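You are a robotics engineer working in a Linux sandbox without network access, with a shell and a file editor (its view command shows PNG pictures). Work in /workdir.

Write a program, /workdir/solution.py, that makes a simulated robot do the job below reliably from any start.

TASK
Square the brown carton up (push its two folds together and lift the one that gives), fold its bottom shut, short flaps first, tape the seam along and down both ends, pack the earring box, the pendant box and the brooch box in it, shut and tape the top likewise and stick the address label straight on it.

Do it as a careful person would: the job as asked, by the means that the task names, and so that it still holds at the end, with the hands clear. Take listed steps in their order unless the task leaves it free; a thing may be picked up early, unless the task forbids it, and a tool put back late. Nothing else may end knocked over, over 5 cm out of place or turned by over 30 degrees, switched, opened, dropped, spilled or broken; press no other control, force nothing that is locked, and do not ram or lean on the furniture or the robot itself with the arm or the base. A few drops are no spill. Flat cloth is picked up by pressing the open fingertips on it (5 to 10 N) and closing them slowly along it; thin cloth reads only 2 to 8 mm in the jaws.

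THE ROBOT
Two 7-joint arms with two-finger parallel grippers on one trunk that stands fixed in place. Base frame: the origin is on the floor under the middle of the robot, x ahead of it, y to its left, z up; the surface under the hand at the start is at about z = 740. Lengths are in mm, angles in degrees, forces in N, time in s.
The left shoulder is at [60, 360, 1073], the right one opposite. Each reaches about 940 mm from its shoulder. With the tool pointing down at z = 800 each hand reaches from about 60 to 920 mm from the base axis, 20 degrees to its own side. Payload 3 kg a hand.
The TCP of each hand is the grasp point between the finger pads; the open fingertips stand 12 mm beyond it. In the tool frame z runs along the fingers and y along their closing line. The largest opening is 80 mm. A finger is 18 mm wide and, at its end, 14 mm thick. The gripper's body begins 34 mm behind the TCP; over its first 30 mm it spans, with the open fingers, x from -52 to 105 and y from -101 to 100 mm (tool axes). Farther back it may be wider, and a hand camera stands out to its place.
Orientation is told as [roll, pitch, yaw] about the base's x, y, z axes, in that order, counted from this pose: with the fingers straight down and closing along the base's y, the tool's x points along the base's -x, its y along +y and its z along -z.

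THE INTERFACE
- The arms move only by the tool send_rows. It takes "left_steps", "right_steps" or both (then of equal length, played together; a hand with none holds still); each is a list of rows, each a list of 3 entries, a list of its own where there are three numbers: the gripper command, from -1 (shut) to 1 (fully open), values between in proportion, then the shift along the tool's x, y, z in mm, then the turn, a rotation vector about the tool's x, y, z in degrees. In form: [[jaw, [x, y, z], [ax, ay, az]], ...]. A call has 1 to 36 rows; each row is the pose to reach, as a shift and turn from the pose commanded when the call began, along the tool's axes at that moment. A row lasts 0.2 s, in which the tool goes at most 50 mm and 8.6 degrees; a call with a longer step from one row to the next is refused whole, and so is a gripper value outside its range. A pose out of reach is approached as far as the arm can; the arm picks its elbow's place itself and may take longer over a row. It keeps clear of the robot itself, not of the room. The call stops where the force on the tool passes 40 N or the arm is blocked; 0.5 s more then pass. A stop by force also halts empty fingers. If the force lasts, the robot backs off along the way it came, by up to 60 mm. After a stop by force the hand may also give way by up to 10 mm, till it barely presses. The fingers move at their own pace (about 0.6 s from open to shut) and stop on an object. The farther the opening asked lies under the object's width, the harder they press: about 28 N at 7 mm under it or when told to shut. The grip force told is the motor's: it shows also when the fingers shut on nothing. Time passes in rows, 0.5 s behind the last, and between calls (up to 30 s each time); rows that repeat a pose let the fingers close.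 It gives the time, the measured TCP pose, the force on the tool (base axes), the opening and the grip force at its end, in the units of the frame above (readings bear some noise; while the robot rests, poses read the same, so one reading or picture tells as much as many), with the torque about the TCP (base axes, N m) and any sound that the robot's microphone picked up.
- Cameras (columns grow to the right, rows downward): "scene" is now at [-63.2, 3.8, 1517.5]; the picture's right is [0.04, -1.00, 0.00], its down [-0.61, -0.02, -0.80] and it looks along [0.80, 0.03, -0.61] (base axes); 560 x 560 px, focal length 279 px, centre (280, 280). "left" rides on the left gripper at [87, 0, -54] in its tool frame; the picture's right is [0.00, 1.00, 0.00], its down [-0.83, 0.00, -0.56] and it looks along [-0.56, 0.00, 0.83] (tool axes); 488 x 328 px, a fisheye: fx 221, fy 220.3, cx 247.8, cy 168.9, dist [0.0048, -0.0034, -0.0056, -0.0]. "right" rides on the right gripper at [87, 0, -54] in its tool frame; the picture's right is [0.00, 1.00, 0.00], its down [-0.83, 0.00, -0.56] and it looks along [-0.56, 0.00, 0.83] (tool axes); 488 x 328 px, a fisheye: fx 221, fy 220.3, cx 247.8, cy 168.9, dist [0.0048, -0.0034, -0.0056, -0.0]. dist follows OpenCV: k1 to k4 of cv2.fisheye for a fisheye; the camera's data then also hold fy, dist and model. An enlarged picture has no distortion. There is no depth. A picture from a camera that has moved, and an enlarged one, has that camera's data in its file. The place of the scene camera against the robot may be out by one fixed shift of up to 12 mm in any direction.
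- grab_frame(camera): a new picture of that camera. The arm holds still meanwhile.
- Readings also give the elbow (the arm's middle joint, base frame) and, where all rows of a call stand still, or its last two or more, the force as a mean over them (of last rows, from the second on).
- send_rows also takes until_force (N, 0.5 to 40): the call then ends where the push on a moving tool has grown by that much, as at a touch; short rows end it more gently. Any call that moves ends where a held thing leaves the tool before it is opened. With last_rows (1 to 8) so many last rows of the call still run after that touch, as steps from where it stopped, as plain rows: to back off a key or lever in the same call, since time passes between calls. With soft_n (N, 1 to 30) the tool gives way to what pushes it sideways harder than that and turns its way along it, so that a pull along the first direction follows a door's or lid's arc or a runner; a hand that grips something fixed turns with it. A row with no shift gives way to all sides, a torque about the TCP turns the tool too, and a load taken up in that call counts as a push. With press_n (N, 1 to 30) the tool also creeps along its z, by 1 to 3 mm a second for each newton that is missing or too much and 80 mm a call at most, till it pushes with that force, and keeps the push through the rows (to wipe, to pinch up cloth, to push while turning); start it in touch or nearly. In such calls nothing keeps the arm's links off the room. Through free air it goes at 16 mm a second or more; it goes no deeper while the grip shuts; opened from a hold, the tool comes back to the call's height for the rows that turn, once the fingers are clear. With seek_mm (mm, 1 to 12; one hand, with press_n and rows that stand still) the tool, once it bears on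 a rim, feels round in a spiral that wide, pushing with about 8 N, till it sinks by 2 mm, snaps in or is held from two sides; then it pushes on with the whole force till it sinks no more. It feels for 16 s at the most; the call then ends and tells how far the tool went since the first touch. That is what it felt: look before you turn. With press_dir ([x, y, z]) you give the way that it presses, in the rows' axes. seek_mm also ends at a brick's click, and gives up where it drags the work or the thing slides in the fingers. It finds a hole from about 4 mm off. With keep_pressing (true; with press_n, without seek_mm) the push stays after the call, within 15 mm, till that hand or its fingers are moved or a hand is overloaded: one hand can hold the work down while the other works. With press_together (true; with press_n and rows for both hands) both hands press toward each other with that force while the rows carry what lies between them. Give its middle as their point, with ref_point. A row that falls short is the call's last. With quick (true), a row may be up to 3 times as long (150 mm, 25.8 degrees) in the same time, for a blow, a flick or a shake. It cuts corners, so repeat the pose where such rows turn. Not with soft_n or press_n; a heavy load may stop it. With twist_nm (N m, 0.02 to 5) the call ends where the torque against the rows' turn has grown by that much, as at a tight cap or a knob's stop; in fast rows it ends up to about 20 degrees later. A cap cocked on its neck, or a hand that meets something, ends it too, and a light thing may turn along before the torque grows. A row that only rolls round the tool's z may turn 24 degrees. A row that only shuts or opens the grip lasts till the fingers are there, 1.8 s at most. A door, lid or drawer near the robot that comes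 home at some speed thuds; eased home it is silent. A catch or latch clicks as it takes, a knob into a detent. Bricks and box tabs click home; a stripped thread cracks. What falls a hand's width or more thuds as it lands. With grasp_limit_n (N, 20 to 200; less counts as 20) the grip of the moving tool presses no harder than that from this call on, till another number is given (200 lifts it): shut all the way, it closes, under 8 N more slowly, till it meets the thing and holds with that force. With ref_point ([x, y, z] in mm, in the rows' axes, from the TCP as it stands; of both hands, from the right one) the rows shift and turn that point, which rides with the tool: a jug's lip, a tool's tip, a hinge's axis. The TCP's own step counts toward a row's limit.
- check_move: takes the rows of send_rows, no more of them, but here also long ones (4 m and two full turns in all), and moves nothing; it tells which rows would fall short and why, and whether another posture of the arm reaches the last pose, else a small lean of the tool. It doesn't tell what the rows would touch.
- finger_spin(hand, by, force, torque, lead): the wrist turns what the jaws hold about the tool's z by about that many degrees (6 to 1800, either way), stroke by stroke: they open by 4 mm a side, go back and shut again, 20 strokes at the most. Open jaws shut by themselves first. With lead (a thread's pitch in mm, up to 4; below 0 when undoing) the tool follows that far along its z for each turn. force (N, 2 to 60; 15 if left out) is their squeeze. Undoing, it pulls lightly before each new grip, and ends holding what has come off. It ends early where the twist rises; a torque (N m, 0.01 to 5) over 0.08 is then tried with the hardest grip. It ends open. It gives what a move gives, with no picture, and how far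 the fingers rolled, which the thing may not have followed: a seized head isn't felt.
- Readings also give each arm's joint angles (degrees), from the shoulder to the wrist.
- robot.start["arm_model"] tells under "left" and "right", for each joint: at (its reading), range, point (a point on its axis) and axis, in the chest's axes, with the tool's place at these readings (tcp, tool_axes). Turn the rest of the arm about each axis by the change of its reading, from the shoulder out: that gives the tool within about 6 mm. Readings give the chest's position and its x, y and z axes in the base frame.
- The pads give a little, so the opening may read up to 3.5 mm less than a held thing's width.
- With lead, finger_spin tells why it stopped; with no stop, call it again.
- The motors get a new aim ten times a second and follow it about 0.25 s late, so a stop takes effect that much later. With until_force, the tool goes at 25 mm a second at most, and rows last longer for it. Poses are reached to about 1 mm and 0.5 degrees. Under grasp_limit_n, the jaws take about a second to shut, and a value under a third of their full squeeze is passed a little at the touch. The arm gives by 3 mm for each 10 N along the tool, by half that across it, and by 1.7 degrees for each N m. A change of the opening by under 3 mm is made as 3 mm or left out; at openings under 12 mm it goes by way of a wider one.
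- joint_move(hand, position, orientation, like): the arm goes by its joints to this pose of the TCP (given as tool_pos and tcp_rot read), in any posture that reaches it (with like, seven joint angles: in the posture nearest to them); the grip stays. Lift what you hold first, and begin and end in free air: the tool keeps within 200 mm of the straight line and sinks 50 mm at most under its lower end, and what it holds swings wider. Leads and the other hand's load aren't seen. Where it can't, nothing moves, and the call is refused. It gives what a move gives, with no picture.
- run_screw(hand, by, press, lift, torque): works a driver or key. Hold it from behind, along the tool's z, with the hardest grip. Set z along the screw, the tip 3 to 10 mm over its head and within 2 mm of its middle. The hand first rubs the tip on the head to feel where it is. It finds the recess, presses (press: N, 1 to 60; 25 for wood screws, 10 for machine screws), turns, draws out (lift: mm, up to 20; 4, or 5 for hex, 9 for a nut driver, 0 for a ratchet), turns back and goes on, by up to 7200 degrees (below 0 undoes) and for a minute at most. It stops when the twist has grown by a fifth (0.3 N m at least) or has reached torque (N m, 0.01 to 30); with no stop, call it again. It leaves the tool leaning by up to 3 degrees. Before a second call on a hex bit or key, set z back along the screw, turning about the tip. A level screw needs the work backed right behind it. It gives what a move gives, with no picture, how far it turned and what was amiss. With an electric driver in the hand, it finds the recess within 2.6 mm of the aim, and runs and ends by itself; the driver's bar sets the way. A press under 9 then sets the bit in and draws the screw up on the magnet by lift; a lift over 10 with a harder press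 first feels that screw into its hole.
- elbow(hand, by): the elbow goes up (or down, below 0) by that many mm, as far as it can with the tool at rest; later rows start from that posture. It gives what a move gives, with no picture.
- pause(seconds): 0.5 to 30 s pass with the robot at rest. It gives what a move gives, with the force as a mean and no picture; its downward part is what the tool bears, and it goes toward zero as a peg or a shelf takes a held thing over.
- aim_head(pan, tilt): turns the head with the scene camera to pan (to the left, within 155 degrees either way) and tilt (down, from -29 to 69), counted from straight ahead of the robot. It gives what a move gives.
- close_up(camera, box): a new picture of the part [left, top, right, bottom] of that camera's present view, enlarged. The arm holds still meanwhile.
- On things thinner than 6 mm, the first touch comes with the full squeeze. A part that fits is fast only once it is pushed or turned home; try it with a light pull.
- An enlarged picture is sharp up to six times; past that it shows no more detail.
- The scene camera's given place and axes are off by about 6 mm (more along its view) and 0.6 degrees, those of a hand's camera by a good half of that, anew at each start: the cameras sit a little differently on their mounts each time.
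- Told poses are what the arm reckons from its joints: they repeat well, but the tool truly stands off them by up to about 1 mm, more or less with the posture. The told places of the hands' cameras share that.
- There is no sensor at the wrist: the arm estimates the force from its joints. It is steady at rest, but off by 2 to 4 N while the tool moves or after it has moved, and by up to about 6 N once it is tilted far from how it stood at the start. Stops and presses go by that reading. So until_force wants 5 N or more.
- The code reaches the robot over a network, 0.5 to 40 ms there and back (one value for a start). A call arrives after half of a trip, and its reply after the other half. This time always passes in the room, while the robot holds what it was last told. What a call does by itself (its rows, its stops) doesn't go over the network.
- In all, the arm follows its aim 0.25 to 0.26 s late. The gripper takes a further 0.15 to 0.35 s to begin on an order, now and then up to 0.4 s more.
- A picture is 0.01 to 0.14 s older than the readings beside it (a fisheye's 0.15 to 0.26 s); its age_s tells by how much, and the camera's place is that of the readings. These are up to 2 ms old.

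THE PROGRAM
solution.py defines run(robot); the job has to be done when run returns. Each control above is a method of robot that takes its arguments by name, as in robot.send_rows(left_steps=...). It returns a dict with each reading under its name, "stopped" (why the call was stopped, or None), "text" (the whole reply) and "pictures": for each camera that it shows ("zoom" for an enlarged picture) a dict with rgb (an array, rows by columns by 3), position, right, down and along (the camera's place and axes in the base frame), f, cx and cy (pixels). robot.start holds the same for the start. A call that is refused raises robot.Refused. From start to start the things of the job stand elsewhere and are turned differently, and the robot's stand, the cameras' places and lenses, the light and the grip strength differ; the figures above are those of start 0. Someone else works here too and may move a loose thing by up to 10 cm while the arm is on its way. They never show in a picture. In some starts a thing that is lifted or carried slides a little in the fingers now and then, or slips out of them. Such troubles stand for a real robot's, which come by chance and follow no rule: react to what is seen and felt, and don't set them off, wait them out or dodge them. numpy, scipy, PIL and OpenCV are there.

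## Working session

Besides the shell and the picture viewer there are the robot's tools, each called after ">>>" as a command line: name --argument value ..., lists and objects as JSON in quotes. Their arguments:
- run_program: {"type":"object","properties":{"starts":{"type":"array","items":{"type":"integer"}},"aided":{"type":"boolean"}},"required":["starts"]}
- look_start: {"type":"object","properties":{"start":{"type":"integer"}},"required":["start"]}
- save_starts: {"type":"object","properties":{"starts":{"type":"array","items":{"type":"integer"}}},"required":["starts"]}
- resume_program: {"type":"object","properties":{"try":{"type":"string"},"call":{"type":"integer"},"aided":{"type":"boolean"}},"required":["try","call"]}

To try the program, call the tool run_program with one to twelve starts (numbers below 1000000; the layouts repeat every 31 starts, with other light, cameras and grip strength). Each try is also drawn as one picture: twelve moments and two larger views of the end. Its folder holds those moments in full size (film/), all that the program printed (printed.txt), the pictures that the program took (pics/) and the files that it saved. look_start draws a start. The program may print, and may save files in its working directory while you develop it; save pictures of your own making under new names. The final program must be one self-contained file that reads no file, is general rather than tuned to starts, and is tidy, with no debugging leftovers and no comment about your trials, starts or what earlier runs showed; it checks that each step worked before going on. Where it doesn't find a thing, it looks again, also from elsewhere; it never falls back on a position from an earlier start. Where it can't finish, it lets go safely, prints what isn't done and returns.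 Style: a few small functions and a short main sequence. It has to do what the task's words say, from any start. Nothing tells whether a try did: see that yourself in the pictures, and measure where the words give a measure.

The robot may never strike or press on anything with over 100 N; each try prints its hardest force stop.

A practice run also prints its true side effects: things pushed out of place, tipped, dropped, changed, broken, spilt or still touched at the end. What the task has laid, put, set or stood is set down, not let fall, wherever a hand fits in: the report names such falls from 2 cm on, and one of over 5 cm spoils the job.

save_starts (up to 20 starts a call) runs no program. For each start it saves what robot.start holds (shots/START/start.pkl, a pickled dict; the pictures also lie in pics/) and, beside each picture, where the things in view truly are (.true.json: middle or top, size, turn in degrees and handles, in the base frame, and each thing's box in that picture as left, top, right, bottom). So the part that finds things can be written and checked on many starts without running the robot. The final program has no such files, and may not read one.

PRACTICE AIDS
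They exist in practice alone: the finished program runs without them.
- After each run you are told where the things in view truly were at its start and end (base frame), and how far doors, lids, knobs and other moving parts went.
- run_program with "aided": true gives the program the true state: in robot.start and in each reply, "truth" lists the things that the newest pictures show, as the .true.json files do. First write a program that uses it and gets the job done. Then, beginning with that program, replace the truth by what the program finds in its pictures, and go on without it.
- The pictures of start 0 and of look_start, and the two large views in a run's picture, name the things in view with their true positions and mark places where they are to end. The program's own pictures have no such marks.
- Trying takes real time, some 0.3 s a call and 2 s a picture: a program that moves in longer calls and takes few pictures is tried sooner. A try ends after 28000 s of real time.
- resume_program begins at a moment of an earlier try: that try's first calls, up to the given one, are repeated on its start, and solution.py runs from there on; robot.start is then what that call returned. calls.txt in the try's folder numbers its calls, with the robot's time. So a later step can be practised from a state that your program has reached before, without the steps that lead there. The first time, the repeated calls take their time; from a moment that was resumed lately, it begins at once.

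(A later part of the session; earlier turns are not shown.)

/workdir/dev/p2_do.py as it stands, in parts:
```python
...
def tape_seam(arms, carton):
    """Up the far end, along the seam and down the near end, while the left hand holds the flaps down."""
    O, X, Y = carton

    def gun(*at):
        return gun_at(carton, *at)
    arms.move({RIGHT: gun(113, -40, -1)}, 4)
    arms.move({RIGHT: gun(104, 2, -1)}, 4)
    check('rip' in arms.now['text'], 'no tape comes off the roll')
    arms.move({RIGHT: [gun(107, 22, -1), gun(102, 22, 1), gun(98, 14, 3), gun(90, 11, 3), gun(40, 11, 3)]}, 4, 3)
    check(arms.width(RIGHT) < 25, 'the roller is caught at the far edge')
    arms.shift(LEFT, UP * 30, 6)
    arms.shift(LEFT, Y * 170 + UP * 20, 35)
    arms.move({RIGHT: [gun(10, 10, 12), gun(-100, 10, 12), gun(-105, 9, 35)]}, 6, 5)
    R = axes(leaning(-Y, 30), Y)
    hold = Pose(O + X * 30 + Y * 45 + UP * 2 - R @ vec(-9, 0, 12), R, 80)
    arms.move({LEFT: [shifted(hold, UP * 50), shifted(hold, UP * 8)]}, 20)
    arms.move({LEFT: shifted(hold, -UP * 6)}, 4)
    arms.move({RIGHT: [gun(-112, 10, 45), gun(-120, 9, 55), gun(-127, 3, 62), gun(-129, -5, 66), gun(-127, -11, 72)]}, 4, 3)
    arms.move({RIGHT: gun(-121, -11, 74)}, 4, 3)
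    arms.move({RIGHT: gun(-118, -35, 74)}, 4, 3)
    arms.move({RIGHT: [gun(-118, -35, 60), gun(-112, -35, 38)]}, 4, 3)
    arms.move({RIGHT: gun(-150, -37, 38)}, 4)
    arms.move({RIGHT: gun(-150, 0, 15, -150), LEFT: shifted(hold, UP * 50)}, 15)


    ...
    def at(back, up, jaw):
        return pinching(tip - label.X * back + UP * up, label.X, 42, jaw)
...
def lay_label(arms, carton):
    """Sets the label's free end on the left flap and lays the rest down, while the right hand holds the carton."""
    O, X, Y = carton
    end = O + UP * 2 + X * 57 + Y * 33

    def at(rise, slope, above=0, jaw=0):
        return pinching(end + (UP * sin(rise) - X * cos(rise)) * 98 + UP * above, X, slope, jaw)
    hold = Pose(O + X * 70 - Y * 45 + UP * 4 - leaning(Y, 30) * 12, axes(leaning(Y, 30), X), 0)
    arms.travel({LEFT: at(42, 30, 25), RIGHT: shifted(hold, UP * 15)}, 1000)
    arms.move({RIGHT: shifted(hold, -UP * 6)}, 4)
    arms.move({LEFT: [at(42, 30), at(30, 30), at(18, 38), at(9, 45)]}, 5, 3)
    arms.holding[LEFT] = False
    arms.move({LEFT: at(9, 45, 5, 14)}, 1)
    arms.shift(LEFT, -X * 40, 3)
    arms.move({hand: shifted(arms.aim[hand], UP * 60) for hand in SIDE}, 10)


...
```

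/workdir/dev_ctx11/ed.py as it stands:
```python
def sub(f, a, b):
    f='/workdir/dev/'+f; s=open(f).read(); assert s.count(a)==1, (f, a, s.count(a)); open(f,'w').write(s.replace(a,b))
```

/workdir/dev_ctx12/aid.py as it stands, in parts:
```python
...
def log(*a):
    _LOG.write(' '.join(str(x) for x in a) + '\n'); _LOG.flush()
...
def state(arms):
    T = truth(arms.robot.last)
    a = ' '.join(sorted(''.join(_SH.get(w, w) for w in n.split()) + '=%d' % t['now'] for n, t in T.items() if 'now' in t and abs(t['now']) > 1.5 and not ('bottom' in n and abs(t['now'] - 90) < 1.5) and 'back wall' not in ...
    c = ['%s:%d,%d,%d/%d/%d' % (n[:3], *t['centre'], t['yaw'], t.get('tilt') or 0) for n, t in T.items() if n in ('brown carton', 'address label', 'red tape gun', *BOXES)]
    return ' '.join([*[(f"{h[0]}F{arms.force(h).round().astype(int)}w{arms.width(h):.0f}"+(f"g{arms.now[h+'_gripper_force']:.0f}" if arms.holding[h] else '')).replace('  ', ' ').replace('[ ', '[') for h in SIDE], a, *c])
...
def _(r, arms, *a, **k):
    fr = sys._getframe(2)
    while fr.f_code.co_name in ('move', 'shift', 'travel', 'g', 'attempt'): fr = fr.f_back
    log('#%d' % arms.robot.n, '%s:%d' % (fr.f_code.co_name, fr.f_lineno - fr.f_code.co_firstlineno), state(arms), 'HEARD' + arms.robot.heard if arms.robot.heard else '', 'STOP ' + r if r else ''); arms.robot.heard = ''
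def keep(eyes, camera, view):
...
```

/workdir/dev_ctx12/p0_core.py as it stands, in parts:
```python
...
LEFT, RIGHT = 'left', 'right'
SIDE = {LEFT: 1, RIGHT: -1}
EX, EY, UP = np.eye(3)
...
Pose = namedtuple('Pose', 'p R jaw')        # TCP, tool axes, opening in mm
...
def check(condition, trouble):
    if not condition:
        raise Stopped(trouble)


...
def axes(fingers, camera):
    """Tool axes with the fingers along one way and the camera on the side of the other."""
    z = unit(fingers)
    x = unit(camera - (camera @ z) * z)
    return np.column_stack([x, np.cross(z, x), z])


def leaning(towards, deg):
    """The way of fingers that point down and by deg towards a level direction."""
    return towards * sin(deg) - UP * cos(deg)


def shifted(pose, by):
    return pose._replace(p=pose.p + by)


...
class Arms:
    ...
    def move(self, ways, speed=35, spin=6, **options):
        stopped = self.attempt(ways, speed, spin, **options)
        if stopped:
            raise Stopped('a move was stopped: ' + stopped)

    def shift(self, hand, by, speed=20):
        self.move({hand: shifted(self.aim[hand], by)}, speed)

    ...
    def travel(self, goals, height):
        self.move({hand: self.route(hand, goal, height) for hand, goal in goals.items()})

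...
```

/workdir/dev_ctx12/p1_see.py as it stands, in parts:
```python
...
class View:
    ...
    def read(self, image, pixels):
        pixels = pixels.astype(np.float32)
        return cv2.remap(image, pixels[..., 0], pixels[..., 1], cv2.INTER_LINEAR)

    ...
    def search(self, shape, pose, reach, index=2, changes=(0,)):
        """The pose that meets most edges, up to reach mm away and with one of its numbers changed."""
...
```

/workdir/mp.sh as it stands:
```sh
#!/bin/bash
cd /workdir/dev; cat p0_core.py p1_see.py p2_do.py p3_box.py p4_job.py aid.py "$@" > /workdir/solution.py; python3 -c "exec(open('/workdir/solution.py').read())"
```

```bash
cd /workdir && cat > /tmp/e.py <<'EOF'
exec(open('/workdir/dev/ed.py').read())
sub('p2_do.py', """check('rip' in arms.now['text'], 'no tape comes off the roll')""", """check(re.search(r'\\brip\\b', arms.now['text']), 'no tape is heard to come off the roll')""")
sub('p2_do.py', '''    hold = Pose(O + X * 70 - Y * 45 + UP * 4 - leaning(Y, 30) * 12, axes(leaning(Y, 30), X), 0)
    arms.travel({LEFT: at(42, 30, 25), RIGHT: shifted(hold, UP * 15)}, 1000)
    arms.move({RIGHT: shifted(hold, -UP * 6)}, 4)
''', '''
    def pressing(x, y, up):
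        return Pose(O + X * x + Y * y + UP * up - leaning(Y, 30) * 12, axes(leaning(Y, 30), X), 0)
    arms.travel({LEFT: at(42, 30, 25), RIGHT: pressing(70, -45, 19)}, 1000)
    arms.move({RIGHT: pressing(70, -45, -2)}, 4)
''')
sub('p2_do.py', '''    arms.shift(LEFT, -X * 40, 3)
    arms.move({hand: shifted(arms.aim[hand], UP * 60) for hand in SIDE}, 10)
''', '''    arms.shift(LEFT, -X * 39, 3)
    arms.move({LEFT: shifted(arms.aim[LEFT], UP * 50 + Y * 30), RIGHT: [pressing(70, -45, 16), pressing(42, 33, 16)]}, 30)
    arms.move({RIGHT: [pressing(42, 33, up) for up in (-2, -2, -2, 20)]}, 6)
''')
sub('p2_do.py', '''    """Sets the label's free end on the left flap and lays the rest down, while the right hand holds the carton."""''',
'''    """Lays the label on the left flap, free end first; the right hand holds the carton, then presses that end on."""''')
sub('aid.py', "log('#%d' % arms.robot.n, '%s:%d' % (fr.f_code.co_name, fr.f_lineno - fr.f_code.co_firstlineno), state(arms),", "log('#%d' % arms.robot.n, '%s:%d' % (fr.f_code.co_name, fr.f_lineno - fr.f_code.co_firstlineno), state(arms), time.strftime('%H:%M:%S') * ('label' in fr.f_code.co_name),")
EOF
python3 /tmp/e.py && grep -n "rip" dev/p2_do.py | grep -v grip; ./mp.sh
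```

```text
278:    check(re.search(r'\brip\b', arms.now['text']), 'no tape is heard to come off the roll')
```

>>> run_program --starts '[171,172,173,174,175,176,177,178,179,180,181,182]' --aided true

```text
start 171: the program ran to its end; ended at 1085 s after 514 calls; force stops 0; side effects: none; picture: runs/084_start171/film.png
truly, at the start (base frame, mm): brown carton middle [672.0, -306.0, 742.0], turned -87.0 degrees; earring box middle [702.0, 27.0, 755.0], turned -179.0 degrees; brown carton inside top [628.0, -308.0, 818.0], turned -87.0 degrees; pendant box middle [624.0, -46.0, 754.0], turned 7.0 degrees; brooch box middle [757.0, -133.0, 756.0], turned -164.0 degrees; address label middle [858.0, -4.0, 815.0], turned -89.0 degrees; brown carton front bottom flap middle [583.0, -311.0, 742.0], turned to 0.0 degrees (shut 90.0, open 0.0); brown carton left bottom flap middle [585.0, -276.0, 748.0], turned to 0.0 degrees (shut 90.0, open 0.0); brown carton back bottom flap middle [592.0, -461.0, 751.0], turned to 0.0 degrees (shut 90.0, open 0.0); brown carton left wall middle [670.0, -271.0, 748.0], turned to 2.0 degrees (shut 90.0, open 0.0); brown carton back wall middle [681.0, -455.0, 751.0], turned to 178.0 degrees (shut 90.0, open 0.0); brown carton left top flap middle [755.0, -266.0, 748.0], turned to 0.0 degrees (shut 90.0, open 0.0); label feeder middle [884.0, -4.0, 777.0], turned -89.0 degrees; brown carton front top flap middle [761.0, -301.0, 742.0], turned to 0.0 degrees (shut 90.0, open 0.0); brown carton back top flap middle [770.0, -450.0, 751.0], turned to 0.0 degrees (shut 90.0, open 0.0)
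truly, at the end (base frame, mm): brown carton middle [637.0, -253.0, 792.0], turned 175.0 degrees; brown carton inside top [643.0, -177.0, 748.0], turned 175.0 degrees; brooch box middle [640.0, -165.0, 817.0], turned -95.0 degrees; address label middle [639.0, -142.0, 845.0], turned -95.0 degrees; brown carton front top flap middle [640.0, -215.0, 843.0], turned to 90.2 degrees (shut 90.0, open 0.0); brown carton right top flap middle [566.0, -169.0, 839.0], turned to 89.9 degrees (shut 90.0, open 0.0); brown carton right wall middle [528.0, -167.0, 792.0], turned to 87.5 degrees (shut 90.0, open 0.0); brown carton left top flap middle [713.0, -184.0, 839.0], turned to 89.9 degrees (shut 90.0, open 0.0); brown carton back top flap middle [640.0, -138.0, 843.0], turned to 90.2 degrees (shut 90.0, open 0.0); brown carton front bottom flap middle [640.0, -215.0, 742.0], turned to 90.0 degrees (shut 90.0, open 0.0)
truly, parts that move: brown carton front bottom flap turns from 90 (shut) to 0 (open) degrees: 0 at the start, 0 to 90.3 on the way, 90 at the end; brown carton left bottom flap turns from 90 (shut) to 0 (open) degrees: 0 at the start, 0 to 168 on the way, 89.7 at the end; brown carton back bottom flap turns from 90 (shut) to 0 (open) degrees: 0 at the start, 0 to 90.3 on the way, 90 at the end; brown carton left wall turns from 90 (shut) to 0 (open) degrees: 2 at the start, 2 to 135 on the way, 87.5 at the end; brown carton back wall turns from 90 (shut) to 0 (open) degrees: 178 at the start, 45 to 178 on the way, 92.5 at the end; brown carton left top flap turns from 90 (shut) to 0 (open) degrees: 0 at the start, 0 to 165.3 on the way, 89.9 at the end; brown carton front top flap turns from 90 (shut) to 0 (open) degrees: 0 at the start, -95 to 90.3 on the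 way, 90.2 at the end; brown carton back top flap turns from 90 (shut) to 0 (open) degrees: 0 at the start, -96.6 to 90.3 on the way, 90.2 at the end
The carton is packed, taped and labelled.

start 172: the program ran to its end; ended at 1028 s after 454 calls; force stops 0; side effects: none; picture: runs/084_start172/film.png
truly, at the start (base frame, mm): brown carton middle [691.0, -157.0, 742.0], turned -94.0 degrees; earring box middle [645.0, 122.0, 755.0], turned 70.0 degrees; brown carton inside top [646.0, -154.0, 818.0], turned -94.0 degrees; pendant box middle [607.0, 253.0, 754.0], turned -72.0 degrees; brooch box middle [717.0, 11.0, 756.0], turned -74.0 degrees; address label middle [812.0, 129.0, 815.0], turned -77.0 degrees; brown carton back bottom flap middle [590.0, -300.0, 751.0], turned to 0.0 degrees (shut 90.0, open 0.0); brown carton back wall middle [679.0, -307.0, 751.0], turned to 178.0 degrees (shut 90.0, open 0.0); brown carton front bottom flap middle [602.0, -150.0, 742.0], turned to 0.0 degrees (shut 90.0, open 0.0); brown carton back top flap middle [768.0, -314.0, 751.0], turned to 0.0 degrees (shut 90.0, open 0.0); brown carton left bottom flap middle [609.0, -116.0, 748.0], turned to 0.0 degrees (shut 90.0, open 0.0); brown carton left wall middle [693.0, -122.0, 748.0], turned to 2.0 degrees (shut 90.0, open 0.0); label feeder middle [838.0, 134.0, 777.0], turned -77.0 degrees; brown carton front top flap middle [779.0, -164.0, 742.0], turned to 0.0 degrees (shut 90.0, open 0.0); red tape gun middle [777.0, -512.0, 769.0], turned 8.0 degrees; brown carton left top flap middle [778.0, -129.0, 748.0], turned to 0.0 degrees (shut 90.0, open 0.0)
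truly, at the end (base frame, mm): brown carton middle [635.0, -211.0, 792.0], turned 175.0 degrees; brooch box middle [641.0, -129.0, 817.0], turned -95.0 degrees; address label middle [640.0, -98.0, 845.0], turned -96.0 degrees; brown carton front top flap middle [638.0, -173.0, 843.0], turned to 90.2 degrees (shut 90.0, open 0.0); red tape gun middle [788.0, -508.0, 769.0], turned 7.0 degrees; brown carton right top flap middle [566.0, -127.0, 839.0], turned to 89.9 degrees (shut 90.0, open 0.0)
truly, parts that move: brown carton back bottom flap turns from 90 (shut) to 0 (open) degrees: 0 at the start, 0 to 90.3 on the way, 90 at the end; brown carton back wall turns from 90 (shut) to 0 (open) degrees: 178 at the start, 45 to 178 on the way, 91.8 at the end; brown carton front bottom flap turns from 90 (shut) to 0 (open) degrees: 0 at the start, 0 to 90.3 on the way, 90 at the end; brown carton back top flap turns from 90 (shut) to 0 (open) degrees: 0 at the start, -97.2 to 90.3 on the way, 90.2 at the end; brown carton left bottom flap turns from 90 (shut) to 0 (open) degrees: 0 at the start, 0 to 163.7 on the way, 89.7 at the end; brown carton left wall turns from 90 (shut) to 0 (open) degrees: 2 at the start, 2 to 135 on the way, 88.2 at the end; brown carton front top flap turns from 90 (shut) to 0 (open) degrees: 0 at the start, -95.5 to 90.4 on the way, 90.2 at the end; brown carton left top flap turns from 90 (shut) to 0 (open) degrees: 0 at the start, 0 to 163.4 on the way, 89.9 at the end
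The carton is packed, taped and labelled.

start 173: the program ran to its end; ended at 1008 s after 437 calls; force stops 0; side effects: none; picture: runs/084_start173/film.png
truly, at the start (base frame, mm): brown carton middle [730.0, -295.0, 742.0], turned -95.0 degrees; earring box middle [663.0, -113.0, 755.0], turned -16.0 degrees; brown carton inside top [686.0, -292.0, 818.0], turned -95.0 degrees; pendant box middle [736.0, 106.0, 754.0], turned 92.0 degrees; brooch box middle [608.0, 17.0, 756.0], turned 22.0 degrees; address label middle [856.0, 11.0, 815.0], turned -83.0 degrees; brown carton front bottom flap middle [642.0, -288.0, 742.0], turned to 0.0 degrees (shut 90.0, open 0.0); brown carton back bottom flap middle [629.0, -437.0, 751.0], turned to 0.0 degrees (shut 90.0, open 0.0); brown carton left bottom flap middle [649.0, -253.0, 748.0], turned to 0.0 degrees (shut 90.0, open 0.0); brown carton left wall middle [733.0, -260.0, 748.0], turned to 2.0 degrees (shut 90.0, open 0.0); brown carton back wall middle [717.0, -445.0, 751.0], turned to 178.0 degrees (shut 90.0, open 0.0); brown carton left top flap middle [818.0, -268.0, 748.0], turned to 0.0 degrees (shut 90.0, open 0.0); brown carton front top flap middle [819.0, -303.0, 742.0], turned to 0.0 degrees (shut 90.0, open 0.0); brown carton back top flap middle [806.0, -452.0, 751.0], turned to 0.0 degrees (shut 90.0, open 0.0)
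truly, at the end (base frame, mm): brown carton middle [634.0, -244.0, 792.0], turned 175.0 degrees; earring box middle [639.0, -159.0, 758.0], turned -5.0 degrees; pendant box middle [639.0, -158.0, 787.0], turned 175.0 degrees; brooch box middle [639.0, -160.0, 817.0], turned 175.0 degrees; address label middle [644.0, -134.0, 845.0], turned -95.0 degrees; brown carton front top flap middle [637.0, -206.0, 843.0], turned to 90.2 degrees (shut 90.0, open 0.0); brown carton right top flap middle [565.0, -160.0, 839.0], turned to 89.9 degrees (shut 90.0, open 0.0); brown carton right wall middle [527.0, -158.0, 792.0], turned to 88.2 degrees (shut 90.0, open 0.0); red tape gun middle [763.0, -675.0, 769.0], turned 0.0 degrees; brown carton left top flap middle [712.0, -174.0, 839.0], turned to 89.9 degrees (shut 90.0, open 0.0); brown carton back top flap middle [639.0, -129.0, 843.0], turned to 90.2 degrees (shut 90.0, open 0.0)
truly, parts that move: brown carton front bottom flap turns from 90 (shut) to 0 (open) degrees: 0 at the start, 0 to 90.3 on the way, 90 at the end; brown carton back bottom flap turns from 90 (shut) to 0 (open) degrees: 0 at the start, 0 to 90.3 on the way, 90 at the end; brown carton left bottom flap turns from 90 (shut) to 0 (open) degrees: 0 at the start, 0 to 164.9 on the way, 89.7 at the end; brown carton left wall turns from 90 (shut) to 0 (open) degrees: 2 at the start, 2 to 135 on the way, 88.2 at the end; brown carton back wall turns from 90 (shut) to 0 (open) degrees: 178 at the start, 45 to 178 on the way, 91.8 at the end; brown carton left top flap turns from 90 (shut) to 0 (open) degrees: 0 at the start, 0 to 163.5 on the way, 89.9 at the end; brown carton front top flap turns from 90 (shut) to 0 (open) degrees: 0 at the start, -95.8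 to 90.3 on the way, 90.2 at the end; brown carton back top flap turns from 90 (shut) to 0 (open) degrees: 0 at the start, -95.9 to 90.3 on the way, 90.2 at the end
The carton is packed, taped and labelled.

start 174: the program ran to its end; ended at 894 s after 351 calls; force stops 0; side effects: none; picture: runs/084_start174/film.png
truly, at the start (base frame, mm): brown carton middle [667.0, -108.0, 742.0], turned -96.0 degrees; earring box middle [712.0, 117.0, 755.0], turned -134.0 degrees; brown carton inside top [623.0, -103.0, 818.0], turned -96.0 degrees; pendant box middle [626.0, 237.0, 754.0], turned -95.0 degrees; brooch box middle [585.0, 345.0, 756.0], turned -108.0 degrees; address label middle [801.0, 240.0, 815.0], turned -79.0 degrees; brown carton back bottom flap middle [562.0, -247.0, 751.0], turned to 0.0 degrees (shut 90.0, open 0.0); brown carton front bottom flap middle [579.0, -98.0, 742.0], turned to 0.0 degrees (shut 90.0, open 0.0); brown carton left bottom flap middle [587.0, -63.0, 748.0], turned to 0.0 degrees (shut 90.0, open 0.0); brown carton back wall middle [651.0, -257.0, 751.0], turned to 178.0 degrees (shut 90.0, open 0.0); brown carton left wall middle [671.0, -73.0, 748.0], turned to 2.0 degrees (shut 90.0, open 0.0); brown carton back top flap middle [739.0, -266.0, 751.0], turned to 0.0 degrees (shut 90.0, open 0.0); brown carton front top flap middle [756.0, -118.0, 742.0], turned to 0.0 degrees (shut 90.0, open 0.0); brown carton left top flap middle [756.0, -82.0, 748.0], turned to 0.0 degrees (shut 90.0, open 0.0); label feeder middle [826.0, 245.0, 777.0], turned -79.0 degrees
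truly, at the end (base frame, mm): brown carton middle [632.0, -210.0, 792.0], turned 176.0 degrees; brooch box middle [637.0, -125.0, 817.0], turned -94.0 degrees; address label middle [638.0, -100.0, 845.0], turned -94.0 degrees; brown carton front top flap middle [635.0, -172.0, 843.0], turned to 90.2 degrees (shut 90.0, open 0.0); red tape gun middle [772.0, -492.0, 769.0], turned 12.0 degrees; brown carton right top flap middle [562.0, -128.0, 839.0], turned to 90.0 degrees (shut 90.0, open 0.0)
truly, parts that move: brown carton back bottom flap turns from 90 (shut) to 0 (open) degrees: 0 at the start, 0 to 90.3 on the way, 90 at the end; brown carton front bottom flap turns from 90 (shut) to 0 (open) degrees: 0 at the start, 0 to 90.3 on the way, 90 at the end; brown carton left bottom flap turns from 90 (shut) to 0 (open) degrees: 0 at the start, 0 to 166.6 on the way, 89.7 at the end; brown carton back wall turns from 90 (shut) to 0 (open) degrees: 178 at the start, 45 to 178 on the way, 91.7 at the end; brown carton left wall turns from 90 (shut) to 0 (open) degrees: 2 at the start, 2 to 135 on the way, 88.3 at the end; brown carton back top flap turns from 90 (shut) to 0 (open) degrees: 0 at the start, -96.2 to 90.3 on the way, 90.3 at the end; brown carton front top flap turns from 90 (shut) to 0 (open) degrees: 0 at the start, -95.2 to 90.3 on the way, 90.2 at the end; brown carton left top flap turns from 90 (shut) to 0 (open) degrees: 0 at the start, 0 to 168.1 on the way, 90 at the end
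The carton is packed, taped and labelled.

start 175: the program ran to its end; ended at 1033 s after 438 calls; force stops 1, the hardest at 40 N; side effects: none; picture: runs/084_start175/film.png
truly, at the start (base frame, mm): brown carton middle [650.0, -164.0, 742.0], turned -91.0 degrees; earring box middle [621.0, 175.0, 755.0], turned 40.0 degrees; brown carton inside top [605.0, -164.0, 818.0], turned -91.0 degrees; pendant box middle [736.0, 119.0, 754.0], turned -112.0 degrees; brooch box middle [718.0, 1.0, 756.0], turned -144.0 degrees; address label middle [841.0, 148.0, 815.0], turned -83.0 degrees; brown carton back bottom flap middle [559.0, -313.0, 751.0], turned to 0.0 degrees (shut 90.0, open 0.0); brown carton back wall middle [648.0, -314.0, 751.0], turned to 178.0 degrees (shut 90.0, open 0.0); brown carton front bottom flap middle [561.0, -163.0, 742.0], turned to 0.0 degrees (shut 90.0, open 0.0); brown carton left bottom flap middle [565.0, -128.0, 748.0], turned to 0.0 degrees (shut 90.0, open 0.0); brown carton left wall middle [650.0, -129.0, 748.0], turned to 2.0 degrees (shut 90.0, open 0.0); brown carton back top flap middle [737.0, -315.0, 751.0], turned to 0.0 degrees (shut 90.0, open 0.0); brown carton front top flap middle [739.0, -165.0, 742.0], turned to 0.0 degrees (shut 90.0, open 0.0); brown carton left top flap middle [735.0, -130.0, 748.0], turned to 0.0 degrees (shut 90.0, open 0.0); label feeder middle [867.0, 151.0, 777.0], turned -83.0 degrees
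truly, at the end (base frame, mm): brown carton middle [636.0, -248.0, 792.0], turned 177.0 degrees; brooch box middle [638.0, -162.0, 817.0], turned -92.0 degrees; address label middle [638.0, -139.0, 845.0], turned -93.0 degrees; brown carton front top flap middle [638.0, -210.0, 843.0], turned to 90.2 degrees (shut 90.0, open 0.0); brown carton right top flap middle [564.0, -166.0, 839.0], turned to 89.9 degrees (shut 90.0, open 0.0); brown carton right wall middle [526.0, -165.0, 792.0], turned to 87.9 degrees (shut 90.0, open 0.0); red tape gun middle [761.0, -602.0, 769.0], turned 4.0 degrees; brown carton front bottom flap middle [638.0, -210.0, 742.0], turned to 90.0 degrees (shut 90.0, open 0.0); brown carton left top flap middle [711.0, -176.0, 839.0], turned to 89.9 degrees (shut 90.0, open 0.0); brown carton back top flap middle [637.0, -132.0, 843.0], turned to 90.2 degrees (shut 90.0, open 0.0)
truly, parts that move: brown carton back bottom flap turns from 90 (shut) to 0 (open) degrees: 0 at the start, 0 to 90.3 on the way, 90 at the end; brown carton back wall turns from 90 (shut) to 0 (open) degrees: 178 at the start, 45 to 178 on the way, 92.1 at the end; brown carton front bottom flap turns from 90 (shut) to 0 (open) degrees: 0 at the start, 0 to 90.3 on the way, 90 at the end; brown carton left bottom flap turns from 90 (shut) to 0 (open) degrees: 0 at the start, 0 to 164.4 on the way, 89.7 at the end; brown carton left wall turns from 90 (shut) to 0 (open) degrees: 2 at the start, 2 to 135 on the way, 87.9 at the end; brown carton back top flap turns from 90 (shut) to 0 (open) degrees: 0 at the start, -96.7 to 90.3 on the way, 90.2 at the end; brown carton front top flap turns from 90 (shut) to 0 (open) degrees: 0 at the start, -95.5 to 90.3 on the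 way, 90.2 at the end; brown carton left top flap turns from 90 (shut) to 0 (open) degrees: 0 at the start, 0 to 164.5 on the way, 89.9 at the end
The carton is packed, taped and labelled.

start 176: the program ran to its end; ended at 1046 s after 429 calls; force stops 0; side effects: none; picture: runs/084_start176/film.png
truly, at the start (base frame, mm): brown carton middle [643.0, -160.0, 742.0], turned -92.0 degrees; earring box middle [590.0, 136.0, 755.0], turned 4.0 degrees; brown carton inside top [598.0, -158.0, 818.0], turned -92.0 degrees; pendant box middle [768.0, 72.0, 754.0], turned -57.0 degrees; brooch box middle [768.0, 191.0, 756.0], turned -169.0 degrees; address label middle [873.0, 54.0, 815.0], turned -94.0 degrees; brown carton back wall middle [637.0, -310.0, 751.0], turned to 178.0 degrees (shut 90.0, open 0.0); brown carton back bottom flap middle [548.0, -306.0, 751.0], turned to 0.0 degrees (shut 90.0, open 0.0); brown carton back top flap middle [725.0, -313.0, 751.0], turned to 0.0 degrees (shut 90.0, open 0.0); brown carton front bottom flap middle [554.0, -156.0, 742.0], turned to 0.0 degrees (shut 90.0, open 0.0); brown carton left bottom flap middle [559.0, -121.0, 748.0], turned to 0.0 degrees (shut 90.0, open 0.0); brown carton left wall middle [644.0, -125.0, 748.0], turned to 2.0 degrees (shut 90.0, open 0.0); brown carton front top flap middle [731.0, -164.0, 742.0], turned to 0.0 degrees (shut 90.0, open 0.0); brown carton left top flap middle [729.0, -128.0, 748.0], turned to 0.0 degrees (shut 90.0, open 0.0); carton leaflet middle [979.0, -259.0, 873.0], turned -90.0 degrees; red tape gun middle [818.0, -582.0, 769.0], turned 10.0 degrees
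truly, at the end (base frame, mm): brown carton middle [618.0, -244.0, 792.0], turned 176.0 degrees; brooch box middle [622.0, -157.0, 817.0], turned -95.0 degrees; address label middle [619.0, -133.0, 845.0], turned -95.0 degrees; brown carton front top flap middle [621.0, -206.0, 843.0], turned to 90.2 degrees (shut 90.0, open 0.0); brown carton right top flap middle [549.0, -161.0, 839.0], turned to 89.9 degrees (shut 90.0, open 0.0); brown carton right wall middle [511.0, -158.0, 792.0], turned to 88.5 degrees (shut 90.0, open 0.0); brown carton left top flap middle [696.0, -174.0, 839.0], turned to 89.9 degrees (shut 90.0, open 0.0); brown carton back top flap middle [624.0, -128.0, 843.0], turned to 90.2 degrees (shut 90.0, open 0.0)
truly, parts that move: brown carton back wall turns from 90 (shut) to 0 (open) degrees: 178 at the start, 45 to 178 on the way, 91.5 at the end; brown carton back bottom flap turns from 90 (shut) to 0 (open) degrees: 0 at the start, 0 to 90.3 on the way, 90 at the end; brown carton back top flap turns from 90 (shut) to 0 (open) degrees: 0 at the start, -95.1 to 90.3 on the way, 90.2 at the end; brown carton front bottom flap turns from 90 (shut) to 0 (open) degrees: 0 at the start, 0 to 90.3 on the way, 90 at the end; brown carton left bottom flap turns from 90 (shut) to 0 (open) degrees: 0 at the start, 0 to 165.3 on the way, 89.7 at the end; brown carton left wall turns from 90 (shut) to 0 (open) degrees: 2 at the start, 2 to 135 on the way, 88.5 at the end; brown carton front top flap turns from 90 (shut) to 0 (open) degrees: 0 at the start, -95.6 to 90.3 on the way, 90.2 at the end; brown carton left top flap turns from 90 (shut) to 0 (open) degrees: 0 at the start, 0 to 163.5 on the way, 89.9 at the end
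The carton is packed, taped and labelled.

start 177: the program ran to its end; ended at 1024 s after 425 calls; force stops 0; side effects: none; picture: runs/084_start177/film.png
truly, at the start (base frame, mm): brown carton middle [715.0, -270.0, 742.0], turned -90.0 degrees; earring box middle [738.0, 62.0, 755.0], turned -22.0 degrees; brown carton inside top [670.0, -270.0, 818.0], turned -90.0 degrees; pendant box middle [629.0, -19.0, 754.0], turned -85.0 degrees; brooch box middle [609.0, -111.0, 756.0], turned -82.0 degrees; address label middle [840.0, -15.0, 815.0], turned -90.0 degrees; brown carton front bottom flap middle [626.0, -270.0, 742.0], turned to 0.0 degrees (shut 90.0, open 0.0); brown carton left bottom flap middle [630.0, -235.0, 748.0], turned to 0.0 degrees (shut 90.0, open 0.0); brown carton back bottom flap middle [626.0, -420.0, 751.0], turned to 0.0 degrees (shut 90.0, open 0.0); brown carton left wall middle [715.0, -235.0, 748.0], turned to 2.0 degrees (shut 90.0, open 0.0); brown carton back wall middle [715.0, -420.0, 751.0], turned to 178.0 degrees (shut 90.0, open 0.0); brown carton left top flap middle [800.0, -235.0, 748.0], turned to 0.0 degrees (shut 90.0, open 0.0)
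truly, at the end (base frame, mm): brown carton middle [634.0, -252.0, 792.0], turned 176.0 degrees; brown carton inside top [640.0, -175.0, 748.0], turned 176.0 degrees; brooch box middle [638.0, -167.0, 817.0], turned -94.0 degrees; address label middle [635.0, -143.0, 845.0], turned -94.0 degrees; brown carton front top flap middle [637.0, -214.0, 843.0], turned to 90.2 degrees (shut 90.0, open 0.0); brown carton right top flap middle [563.0, -168.0, 839.0], turned to 89.9 degrees (shut 90.0, open 0.0); brown carton right wall middle [525.0, -167.0, 792.0], turned to 87.8 degrees (shut 90.0, open 0.0); red tape gun middle [761.0, -668.0, 769.0], turned 10.0 degrees; brown carton left top flap middle [710.0, -182.0, 839.0], turned to 89.9 degrees (shut 90.0, open 0.0); brown carton front bottom flap middle [637.0, -214.0, 742.0], turned to 90.0 degrees (shut 90.0, open 0.0); brown carton back top flap middle [637.0, -136.0, 843.0], turned to 90.2 degrees (shut 90.0, open 0.0)
truly, parts that move: brown carton front bottom flap turns from 90 (shut) to 0 (open) degrees: 0 at the start, 0 to 90.3 on the way, 90 at the end; brown carton left bottom flap turns from 90 (shut) to 0 (open) degrees: 0 at the start, 0 to 165 on the way, 89.7 at the end; brown carton back bottom flap turns from 90 (shut) to 0 (open) degrees: 0 at the start, 0 to 90.3 on the way, 90 at the end; brown carton left wall turns from 90 (shut) to 0 (open) degrees: 2 at the start, 2 to 135 on the way, 87.8 at the end; brown carton back wall turns from 90 (shut) to 0 (open) degrees: 178 at the start, 45 to 178 on the way, 92.2 at the end; brown carton left top flap turns from 90 (shut) to 0 (open) degrees: 0 at the start, 0 to 165.1 on the way, 89.9 at the end; brown carton back top flap turns from 90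 (shut) to 0 (open) degrees: 0 at the start, -96.5 to 90.3 on the way, 90.2 at the end; brown carton right bottom flap turns from 90 (shut) to 0 (open) degrees: -0 at the start, -0 to 164.3 on the way, 89.7 at the end
The carton is packed, taped and labelled.

start 178: the program ran to its end; ended at 1208 s after 555 calls; force stops 0; side effects: none; picture: runs/084_start178/film.png
truly, at the start (base frame, mm): brown carton middle [705.0, -203.0, 742.0], turned -77.0 degrees; earring box middle [758.0, -5.0, 755.0], turned 154.0 degrees; brown carton inside top [661.0, -213.0, 818.0], turned -77.0 degrees; pendant box middle [696.0, 188.0, 754.0], turned -93.0 degrees; brooch box middle [877.0, -12.0, 756.0], turned 0.0 degrees; address label middle [838.0, 142.0, 815.0], turned -83.0 degrees; brown carton back bottom flap middle [652.0, -369.0, 751.0], turned to 0.0 degrees (shut 90.0, open 0.0); brown carton front bottom flap middle [618.0, -223.0, 742.0], turned to 0.0 degrees (shut 90.0, open 0.0); brown carton back wall middle [739.0, -349.0, 751.0], turned to 178.0 degrees (shut 90.0, open 0.0); brown carton left bottom flap middle [614.0, -188.0, 748.0], turned to 0.0 degrees (shut 90.0, open 0.0); brown carton left wall middle [697.0, -169.0, 748.0], turned to 2.0 degrees (shut 90.0, open 0.0); brown carton back top flap middle [825.0, -329.0, 751.0], turned to 0.0 degrees (shut 90.0, open 0.0); brown carton front top flap middle [791.0, -183.0, 742.0], turned to 0.0 degrees (shut 90.0, open 0.0); brown carton left top flap middle [780.0, -150.0, 748.0], turned to 0.0 degrees (shut 90.0, open 0.0); label feeder middle [864.0, 145.0, 777.0], turned -83.0 degrees
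truly, at the end (base frame, mm): brown carton middle [671.0, -216.0, 792.0], turned 168.0 degrees; brooch box middle [686.0, -134.0, 817.0], turned 78.0 degrees; address label middle [688.0, -108.0, 845.0], turned -102.0 degrees; brown carton front top flap middle [678.0, -178.0, 843.0], turned to 90.2 degrees (shut 90.0, open 0.0); brown carton right top flap middle [613.0, -124.0, 839.0], turned to 89.9 degrees (shut 90.0, open 0.0)
truly, parts that move: brown carton back bottom flap turns from 90 (shut) to 0 (open) degrees: 0 at the start, 0 to 90.3 on the way, 90 at the end; brown carton front bottom flap turns from 90 (shut) to 0 (open) degrees: 0 at the start, 0 to 90.3 on the way, 90 at the end; brown carton back wall turns from 90 (shut) to 0 (open) degrees: 178 at the start, 45.3 to 178 on the way, 91.6 at the end; brown carton left bottom flap turns from 90 (shut) to 0 (open) degrees: 0 at the start, 0 to 165 on the way, 89.7 at the end; brown carton left wall turns from 90 (shut) to 0 (open) degrees: 2 at the start, 2 to 134.7 on the way, 88.4 at the end; brown carton back top flap turns from 90 (shut) to 0 (open) degrees: 0 at the start, -96.1 to 90.3 on the way, 90.2 at the end; brown carton front top flap turns from 90 (shut) to 0 (open) degrees: 0 at the start, -95.9 to 90.4 on the way, 90.2 at the end; brown carton left top flap turns from 90 (shut) to 0 (open) degrees: 0 at the start, 0 to 168 on the way, 89.9 at the end
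The carton is packed, taped and labelled.

start 179: the program ran to its end; ended at 1037 s after 435 calls; force stops 0; side effects: none; picture: runs/084_start179/film.png
truly, at the start (base frame, mm): brown carton middle [705.0, -98.0, 742.0], turned -88.0 degrees; earring box middle [574.0, 87.0, 755.0], turned -161.0 degrees; brown carton inside top [661.0, -99.0, 818.0], turned -88.0 degrees; pendant box middle [704.0, 83.0, 754.0], turned 175.0 degrees; brooch box middle [719.0, 265.0, 756.0], turned 83.0 degrees; address label middle [840.0, 135.0, 815.0], turned -90.0 degrees; brown carton back bottom flap middle [621.0, -250.0, 751.0], turned to 0.0 degrees (shut 90.0, open 0.0); brown carton front bottom flap middle [616.0, -100.0, 742.0], turned to 0.0 degrees (shut 90.0, open 0.0); brown carton back wall middle [710.0, -247.0, 751.0], turned to 178.0 degrees (shut 90.0, open 0.0); brown carton left bottom flap middle [619.0, -65.0, 748.0], turned to 0.0 degrees (shut 90.0, open 0.0); brown carton left wall middle [704.0, -63.0, 748.0], turned to 2.0 degrees (shut 90.0, open 0.0); brown carton back top flap middle [798.0, -245.0, 751.0], turned to 0.0 degrees (shut 90.0, open 0.0); brown carton left top flap middle [789.0, -60.0, 748.0], turned to 0.0 degrees (shut 90.0, open 0.0); red tape gun middle [749.0, -521.0, 769.0], turned 10.0 degrees
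truly, at the end (base frame, mm): brown carton middle [632.0, -229.0, 792.0], turned 175.0 degrees; brooch box middle [639.0, -147.0, 817.0], turned -96.0 degrees; address label middle [636.0, -117.0, 845.0], turned -96.0 degrees; brown carton front top flap middle [636.0, -191.0, 843.0], turned to 90.2 degrees (shut 90.0, open 0.0); red tape gun middle [755.0, -518.0, 769.0], turned 10.0 degrees; brown carton right top flap middle [564.0, -145.0, 839.0], turned to 89.9 degrees (shut 90.0, open 0.0); brown carton right wall middle [526.0, -142.0, 792.0], turned to 88.2 degrees (shut 90.0, open 0.0)
truly, parts that move: brown carton back bottom flap turns from 90 (shut) to 0 (open) degrees: 0 at the start, 0 to 90.4 on the way, 90 at the end; brown carton front bottom flap turns from 90 (shut) to 0 (open) degrees: 0 at the start, 0 to 90.3 on the way, 90 at the end; brown carton back wall turns from 90 (shut) to 0 (open) degrees: 178 at the start, 45 to 178 on the way, 91.8 at the end; brown carton left bottom flap turns from 90 (shut) to 0 (open) degrees: 0 at the start, 0 to 166.9 on the way, 89.7 at the end; brown carton left wall turns from 90 (shut) to 0 (open) degrees: 2 at the start, 2 to 135 on the way, 88.2 at the end; brown carton back top flap turns from 90 (shut) to 0 (open) degrees: 0 at the start, -95.2 to 90.3 on the way, 90.2 at the end; brown carton left top flap turns from 90 (shut) to 0 (open) degrees: 0 at the start, 0 to 167.5 on the way, 89.9 at the end; brown carton right bottom flap turns from 90 (shut) to 0 (open) degrees: -0 at the start, -0 to 166.1 on the way, 89.8 at the end
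The carton is packed, taped and labelled.

start 180: the program ran to its end; ended at 1264 s after 660 calls; force stops 2, the hardest at 40 N; side effects: none; picture: runs/084_start180/film.png
truly, at the start (base frame, mm): brown carton middle [698.0, -102.0, 742.0], turned -77.0 degrees; earring box middle [682.0, 225.0, 755.0], turned -7.0 degrees; brown carton inside top [654.0, -111.0, 818.0], turned -77.0 degrees; pendant box middle [688.0, 338.0, 754.0], turned -88.0 degrees; brooch box middle [841.0, 82.0, 756.0], turned 75.0 degrees; address label middle [828.0, 275.0, 815.0], turned -69.0 degrees; brown carton back bottom flap middle [643.0, -267.0, 751.0], turned to 0.0 degrees (shut 90.0, open 0.0); label feeder middle [853.0, 285.0, 777.0], turned -69.0 degrees; brown carton back wall middle [730.0, -248.0, 751.0], turned to 178.0 degrees (shut 90.0, open 0.0); brown carton front bottom flap middle [611.0, -121.0, 742.0], turned to 0.0 degrees (shut 90.0, open 0.0); brown carton back top flap middle [817.0, -229.0, 751.0], turned to 0.0 degrees (shut 90.0, open 0.0); brown carton left bottom flap middle [607.0, -86.0, 748.0], turned to 0.0 degrees (shut 90.0, open 0.0); brown carton left wall middle [690.0, -67.0, 748.0], turned to 2.0 degrees (shut 90.0, open 0.0); brown carton front top flap middle [784.0, -82.0, 742.0], turned to 0.0 degrees (shut 90.0, open 0.0); brown carton left top flap middle [773.0, -49.0, 748.0], turned to 0.0 degrees (shut 90.0, open 0.0); red tape gun middle [767.0, -522.0, 769.0], turned 7.0 degrees
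truly, at the end (base frame, mm): brown carton middle [667.0, -218.0, 792.0], turned 167.0 degrees; brooch box middle [683.0, -135.0, 817.0], turned 76.0 degrees; address label middle [692.0, -109.0, 845.0], turned -104.0 degrees; red tape gun middle [778.0, -522.0, 769.0], turned 6.0 degrees; brown carton front top flap middle [676.0, -181.0, 843.0], turned to 90.2 degrees (shut 90.0, open 0.0); brown carton right top flap middle [611.0, -125.0, 839.0], turned to 89.9 degrees (shut 90.0, open 0.0)
truly, parts that move: brown carton back bottom flap turns from 90 (shut) to 0 (open) degrees: 0 at the start, 0 to 90.3 on the way, 90 at the end; brown carton back wall turns from 90 (shut) to 0 (open) degrees: 178 at the start, 45.3 to 178 on the way, 91.7 at the end; brown carton front bottom flap turns from 90 (shut) to 0 (open) degrees: 0 at the start, 0 to 90.3 on the way, 90 at the end; brown carton back top flap turns from 90 (shut) to 0 (open) degrees: 0 at the start, -95.9 to 90.3 on the way, 90.2 at the end; brown carton left bottom flap turns from 90 (shut) to 0 (open) degrees: 0 at the start, 0 to 167.4 on the way, 89.7 at the end; brown carton left wall turns from 90 (shut) to 0 (open) degrees: 2 at the start, 2 to 134.7 on the way, 88.3 at the end; brown carton front top flap turns from 90 (shut) to 0 (open) degrees: 0 at the start, -95.8 to 90.3 on the way, 90.2 at the end; brown carton left top flap turns from 90 (shut) to 0 (open) degrees: 0 at the start, 0 to 166.8 on the way, 89.9 at the end
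The carton is packed, taped and labelled.

start 181: the program ran to its end; ended at 1028 s after 437 calls; force stops 1, the hardest at 40 N; side effects: none; picture: runs/084_start181/film.png
truly, at the start (base frame, mm): brown carton middle [715.0, -172.0, 742.0], turned -94.0 degrees; earring box middle [612.0, 18.0, 755.0], turned 151.0 degrees; brown carton inside top [670.0, -169.0, 818.0], turned -94.0 degrees; pendant box middle [660.0, 134.0, 754.0], turned -44.0 degrees; brooch box middle [713.0, 36.0, 756.0], turned -88.0 degrees; address label middle [828.0, 80.0, 815.0], turned -65.0 degrees; brown carton back bottom flap middle [617.0, -316.0, 751.0], turned to 0.0 degrees (shut 90.0, open 0.0); brown carton front bottom flap middle [626.0, -166.0, 742.0], turned to 0.0 degrees (shut 90.0, open 0.0); brown carton back wall middle [705.0, -321.0, 751.0], turned to 178.0 degrees (shut 90.0, open 0.0); brown carton left bottom flap middle [632.0, -131.0, 748.0], turned to 0.0 degrees (shut 90.0, open 0.0); brown carton left wall middle [717.0, -137.0, 748.0], turned to 2.0 degrees (shut 90.0, open 0.0); label feeder middle [852.0, 91.0, 777.0], turned -65.0 degrees; brown carton back top flap middle [794.0, -327.0, 751.0], turned to 0.0 degrees (shut 90.0, open 0.0); brown carton front top flap middle [804.0, -178.0, 742.0], turned to 0.0 degrees (shut 90.0, open 0.0); brown carton left top flap middle [802.0, -142.0, 748.0], turned to 0.0 degrees (shut 90.0, open 0.0); red tape gun middle [744.0, -554.0, 769.0], turned -1.0 degrees
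truly, at the end (base frame, mm): brown carton middle [635.0, -246.0, 792.0], turned 176.0 degrees; brooch box middle [641.0, -164.0, 817.0], turned -95.0 degrees; address label middle [645.0, -133.0, 845.0], turned -95.0 degrees; brown carton front top flap middle [638.0, -208.0, 843.0], turned to 90.2 degrees (shut 90.0, open 0.0); brown carton right top flap middle [565.0, -162.0, 839.0], turned to 90.0 degrees (shut 90.0, open 0.0); red tape gun middle [754.0, -553.0, 769.0], turned -1.0 degrees; brown carton right wall middle [527.0, -161.0, 792.0], turned to 88.1 degrees (shut 90.0, open 0.0); brown carton left top flap middle [712.0, -176.0, 839.0], turned to 90.0 degrees (shut 90.0, open 0.0); brown carton back top flap middle [639.0, -130.0, 843.0], turned to 90.3 degrees (shut 90.0, open 0.0)
truly, parts that move: brown carton back bottom flap turns from 90 (shut) to 0 (open) degrees: 0 at the start, 0 to 90.3 on the way, 90 at the end; brown carton front bottom flap turns from 90 (shut) to 0 (open) degrees: 0 at the start, 0 to 90.3 on the way, 90 at the end; brown carton back wall turns from 90 (shut) to 0 (open) degrees: 178 at the start, 45 to 178 on the way, 91.9 at the end; brown carton left bottom flap turns from 90 (shut) to 0 (open) degrees: 0 at the start, 0 to 166.3 on the way, 89.7 at the end; brown carton left wall turns from 90 (shut) to 0 (open) degrees: 2 at the start, 2 to 135 on the way, 88.1 at the end; brown carton back top flap turns from 90 (shut) to 0 (open) degrees: 0 at the start, -96.9 to 90.3 on the way, 90.3 at the end; brown carton front top flap turns from 90 (shut) to 0 (open) degrees: 0 at the start, -96.9 to 90.4 on the way, 90.2 at the end; brown carton left top flap turns from 90 (shut) to 0 (open) degrees: 0 at the start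, 0 to 165.5 on the way, 90 at the end
The carton is packed, taped and labelled.

start 182: the program ran to its end; ended at 948 s after 395 calls; force stops 0; side effects: none; picture: runs/084_start182/film.png
truly, at the start (base frame, mm): brown carton middle [690.0, -201.0, 742.0], turned -103.0 degrees; earring box middle [601.0, 147.0, 755.0], turned -131.0 degrees; brown carton inside top [646.0, -191.0, 818.0], turned -103.0 degrees; pendant box middle [709.0, 145.0, 754.0], turned 38.0 degrees; brooch box middle [700.0, 30.0, 756.0], turned -31.0 degrees; address label middle [852.0, 137.0, 815.0], turned -72.0 degrees; brown carton back bottom flap middle [570.0, -327.0, 751.0], turned to 0.0 degrees (shut 90.0, open 0.0); label feeder middle [877.0, 145.0, 777.0], turned -72.0 degrees; brown carton front bottom flap middle [603.0, -181.0, 742.0], turned to 0.0 degrees (shut 90.0, open 0.0); brown carton left bottom flap middle [615.0, -148.0, 748.0], turned to 0.0 degrees (shut 90.0, open 0.0); brown carton back wall middle [656.0, -347.0, 751.0], turned to 178.0 degrees (shut 90.0, open 0.0); brown carton left wall middle [698.0, -167.0, 748.0], turned to 2.0 degrees (shut 90.0, open 0.0); brown carton back top flap middle [743.0, -367.0, 751.0], turned to 0.0 degrees (shut 90.0, open 0.0); brown carton front top flap middle [776.0, -221.0, 742.0], turned to 0.0 degrees (shut 90.0, open 0.0)
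truly, at the end (base frame, mm): brown carton middle [638.0, -245.0, 792.0], turned 175.0 degrees; brooch box middle [645.0, -162.0, 817.0], turned 85.0 degrees; address label middle [642.0, -131.0, 845.0], turned -95.0 degrees; brown carton front top flap middle [642.0, -207.0, 843.0], turned to 90.2 degrees (shut 90.0, open 0.0); brown carton right top flap middle [570.0, -161.0, 839.0], turned to 89.9 degrees (shut 90.0, open 0.0); red tape gun middle [746.0, -616.0, 769.0], turned 0.0 degrees; brown carton right wall middle [532.0, -159.0, 792.0], turned to 88.6 degrees (shut 90.0, open 0.0); brown carton front bottom flap middle [642.0, -207.0, 742.0], turned to 90.0 degrees (shut 90.0, open 0.0); brown carton left top flap middle [716.0, -175.0, 839.0], turned to 89.9 degrees (shut 90.0, open 0.0); brown carton back top flap middle [645.0, -130.0, 843.0], turned to 90.2 degrees (shut 90.0, open 0.0)
truly, parts that move: brown carton back bottom flap turns from 90 (shut) to 0 (open) degrees: 0 at the start, 0 to 90.3 on the way, 90 at the end; brown carton front bottom flap turns from 90 (shut) to 0 (open) degrees: 0 at the start, 0 to 90.3 on the way, 90 at the end; brown carton left bottom flap turns from 90 (shut) to 0 (open) degrees: 0 at the start, 0 to 166.3 on the way, 89.7 at the end; brown carton back wall turns from 90 (shut) to 0 (open) degrees: 178 at the start, 45 to 178 on the way, 91.4 at the end; brown carton left wall turns from 90 (shut) to 0 (open) degrees: 2 at the start, 2 to 135 on the way, 88.6 at the end; brown carton back top flap turns from 90 (shut) to 0 (open) degrees: 0 at the start, -95.6 to 90.3 on the way, 90.2 at the end; brown carton front top flap turns from 90 (shut) to 0 (open) degrees: 0 at the start, -95.6 to 90.3 on the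 way, 90.2 at the end; brown carton right bottom flap turns from 90 (shut) to 0 (open) degrees: -0 at the start, -0 to 163.1 on the way, 89.7 at the end
The carton is packed, taped and labelled.
```

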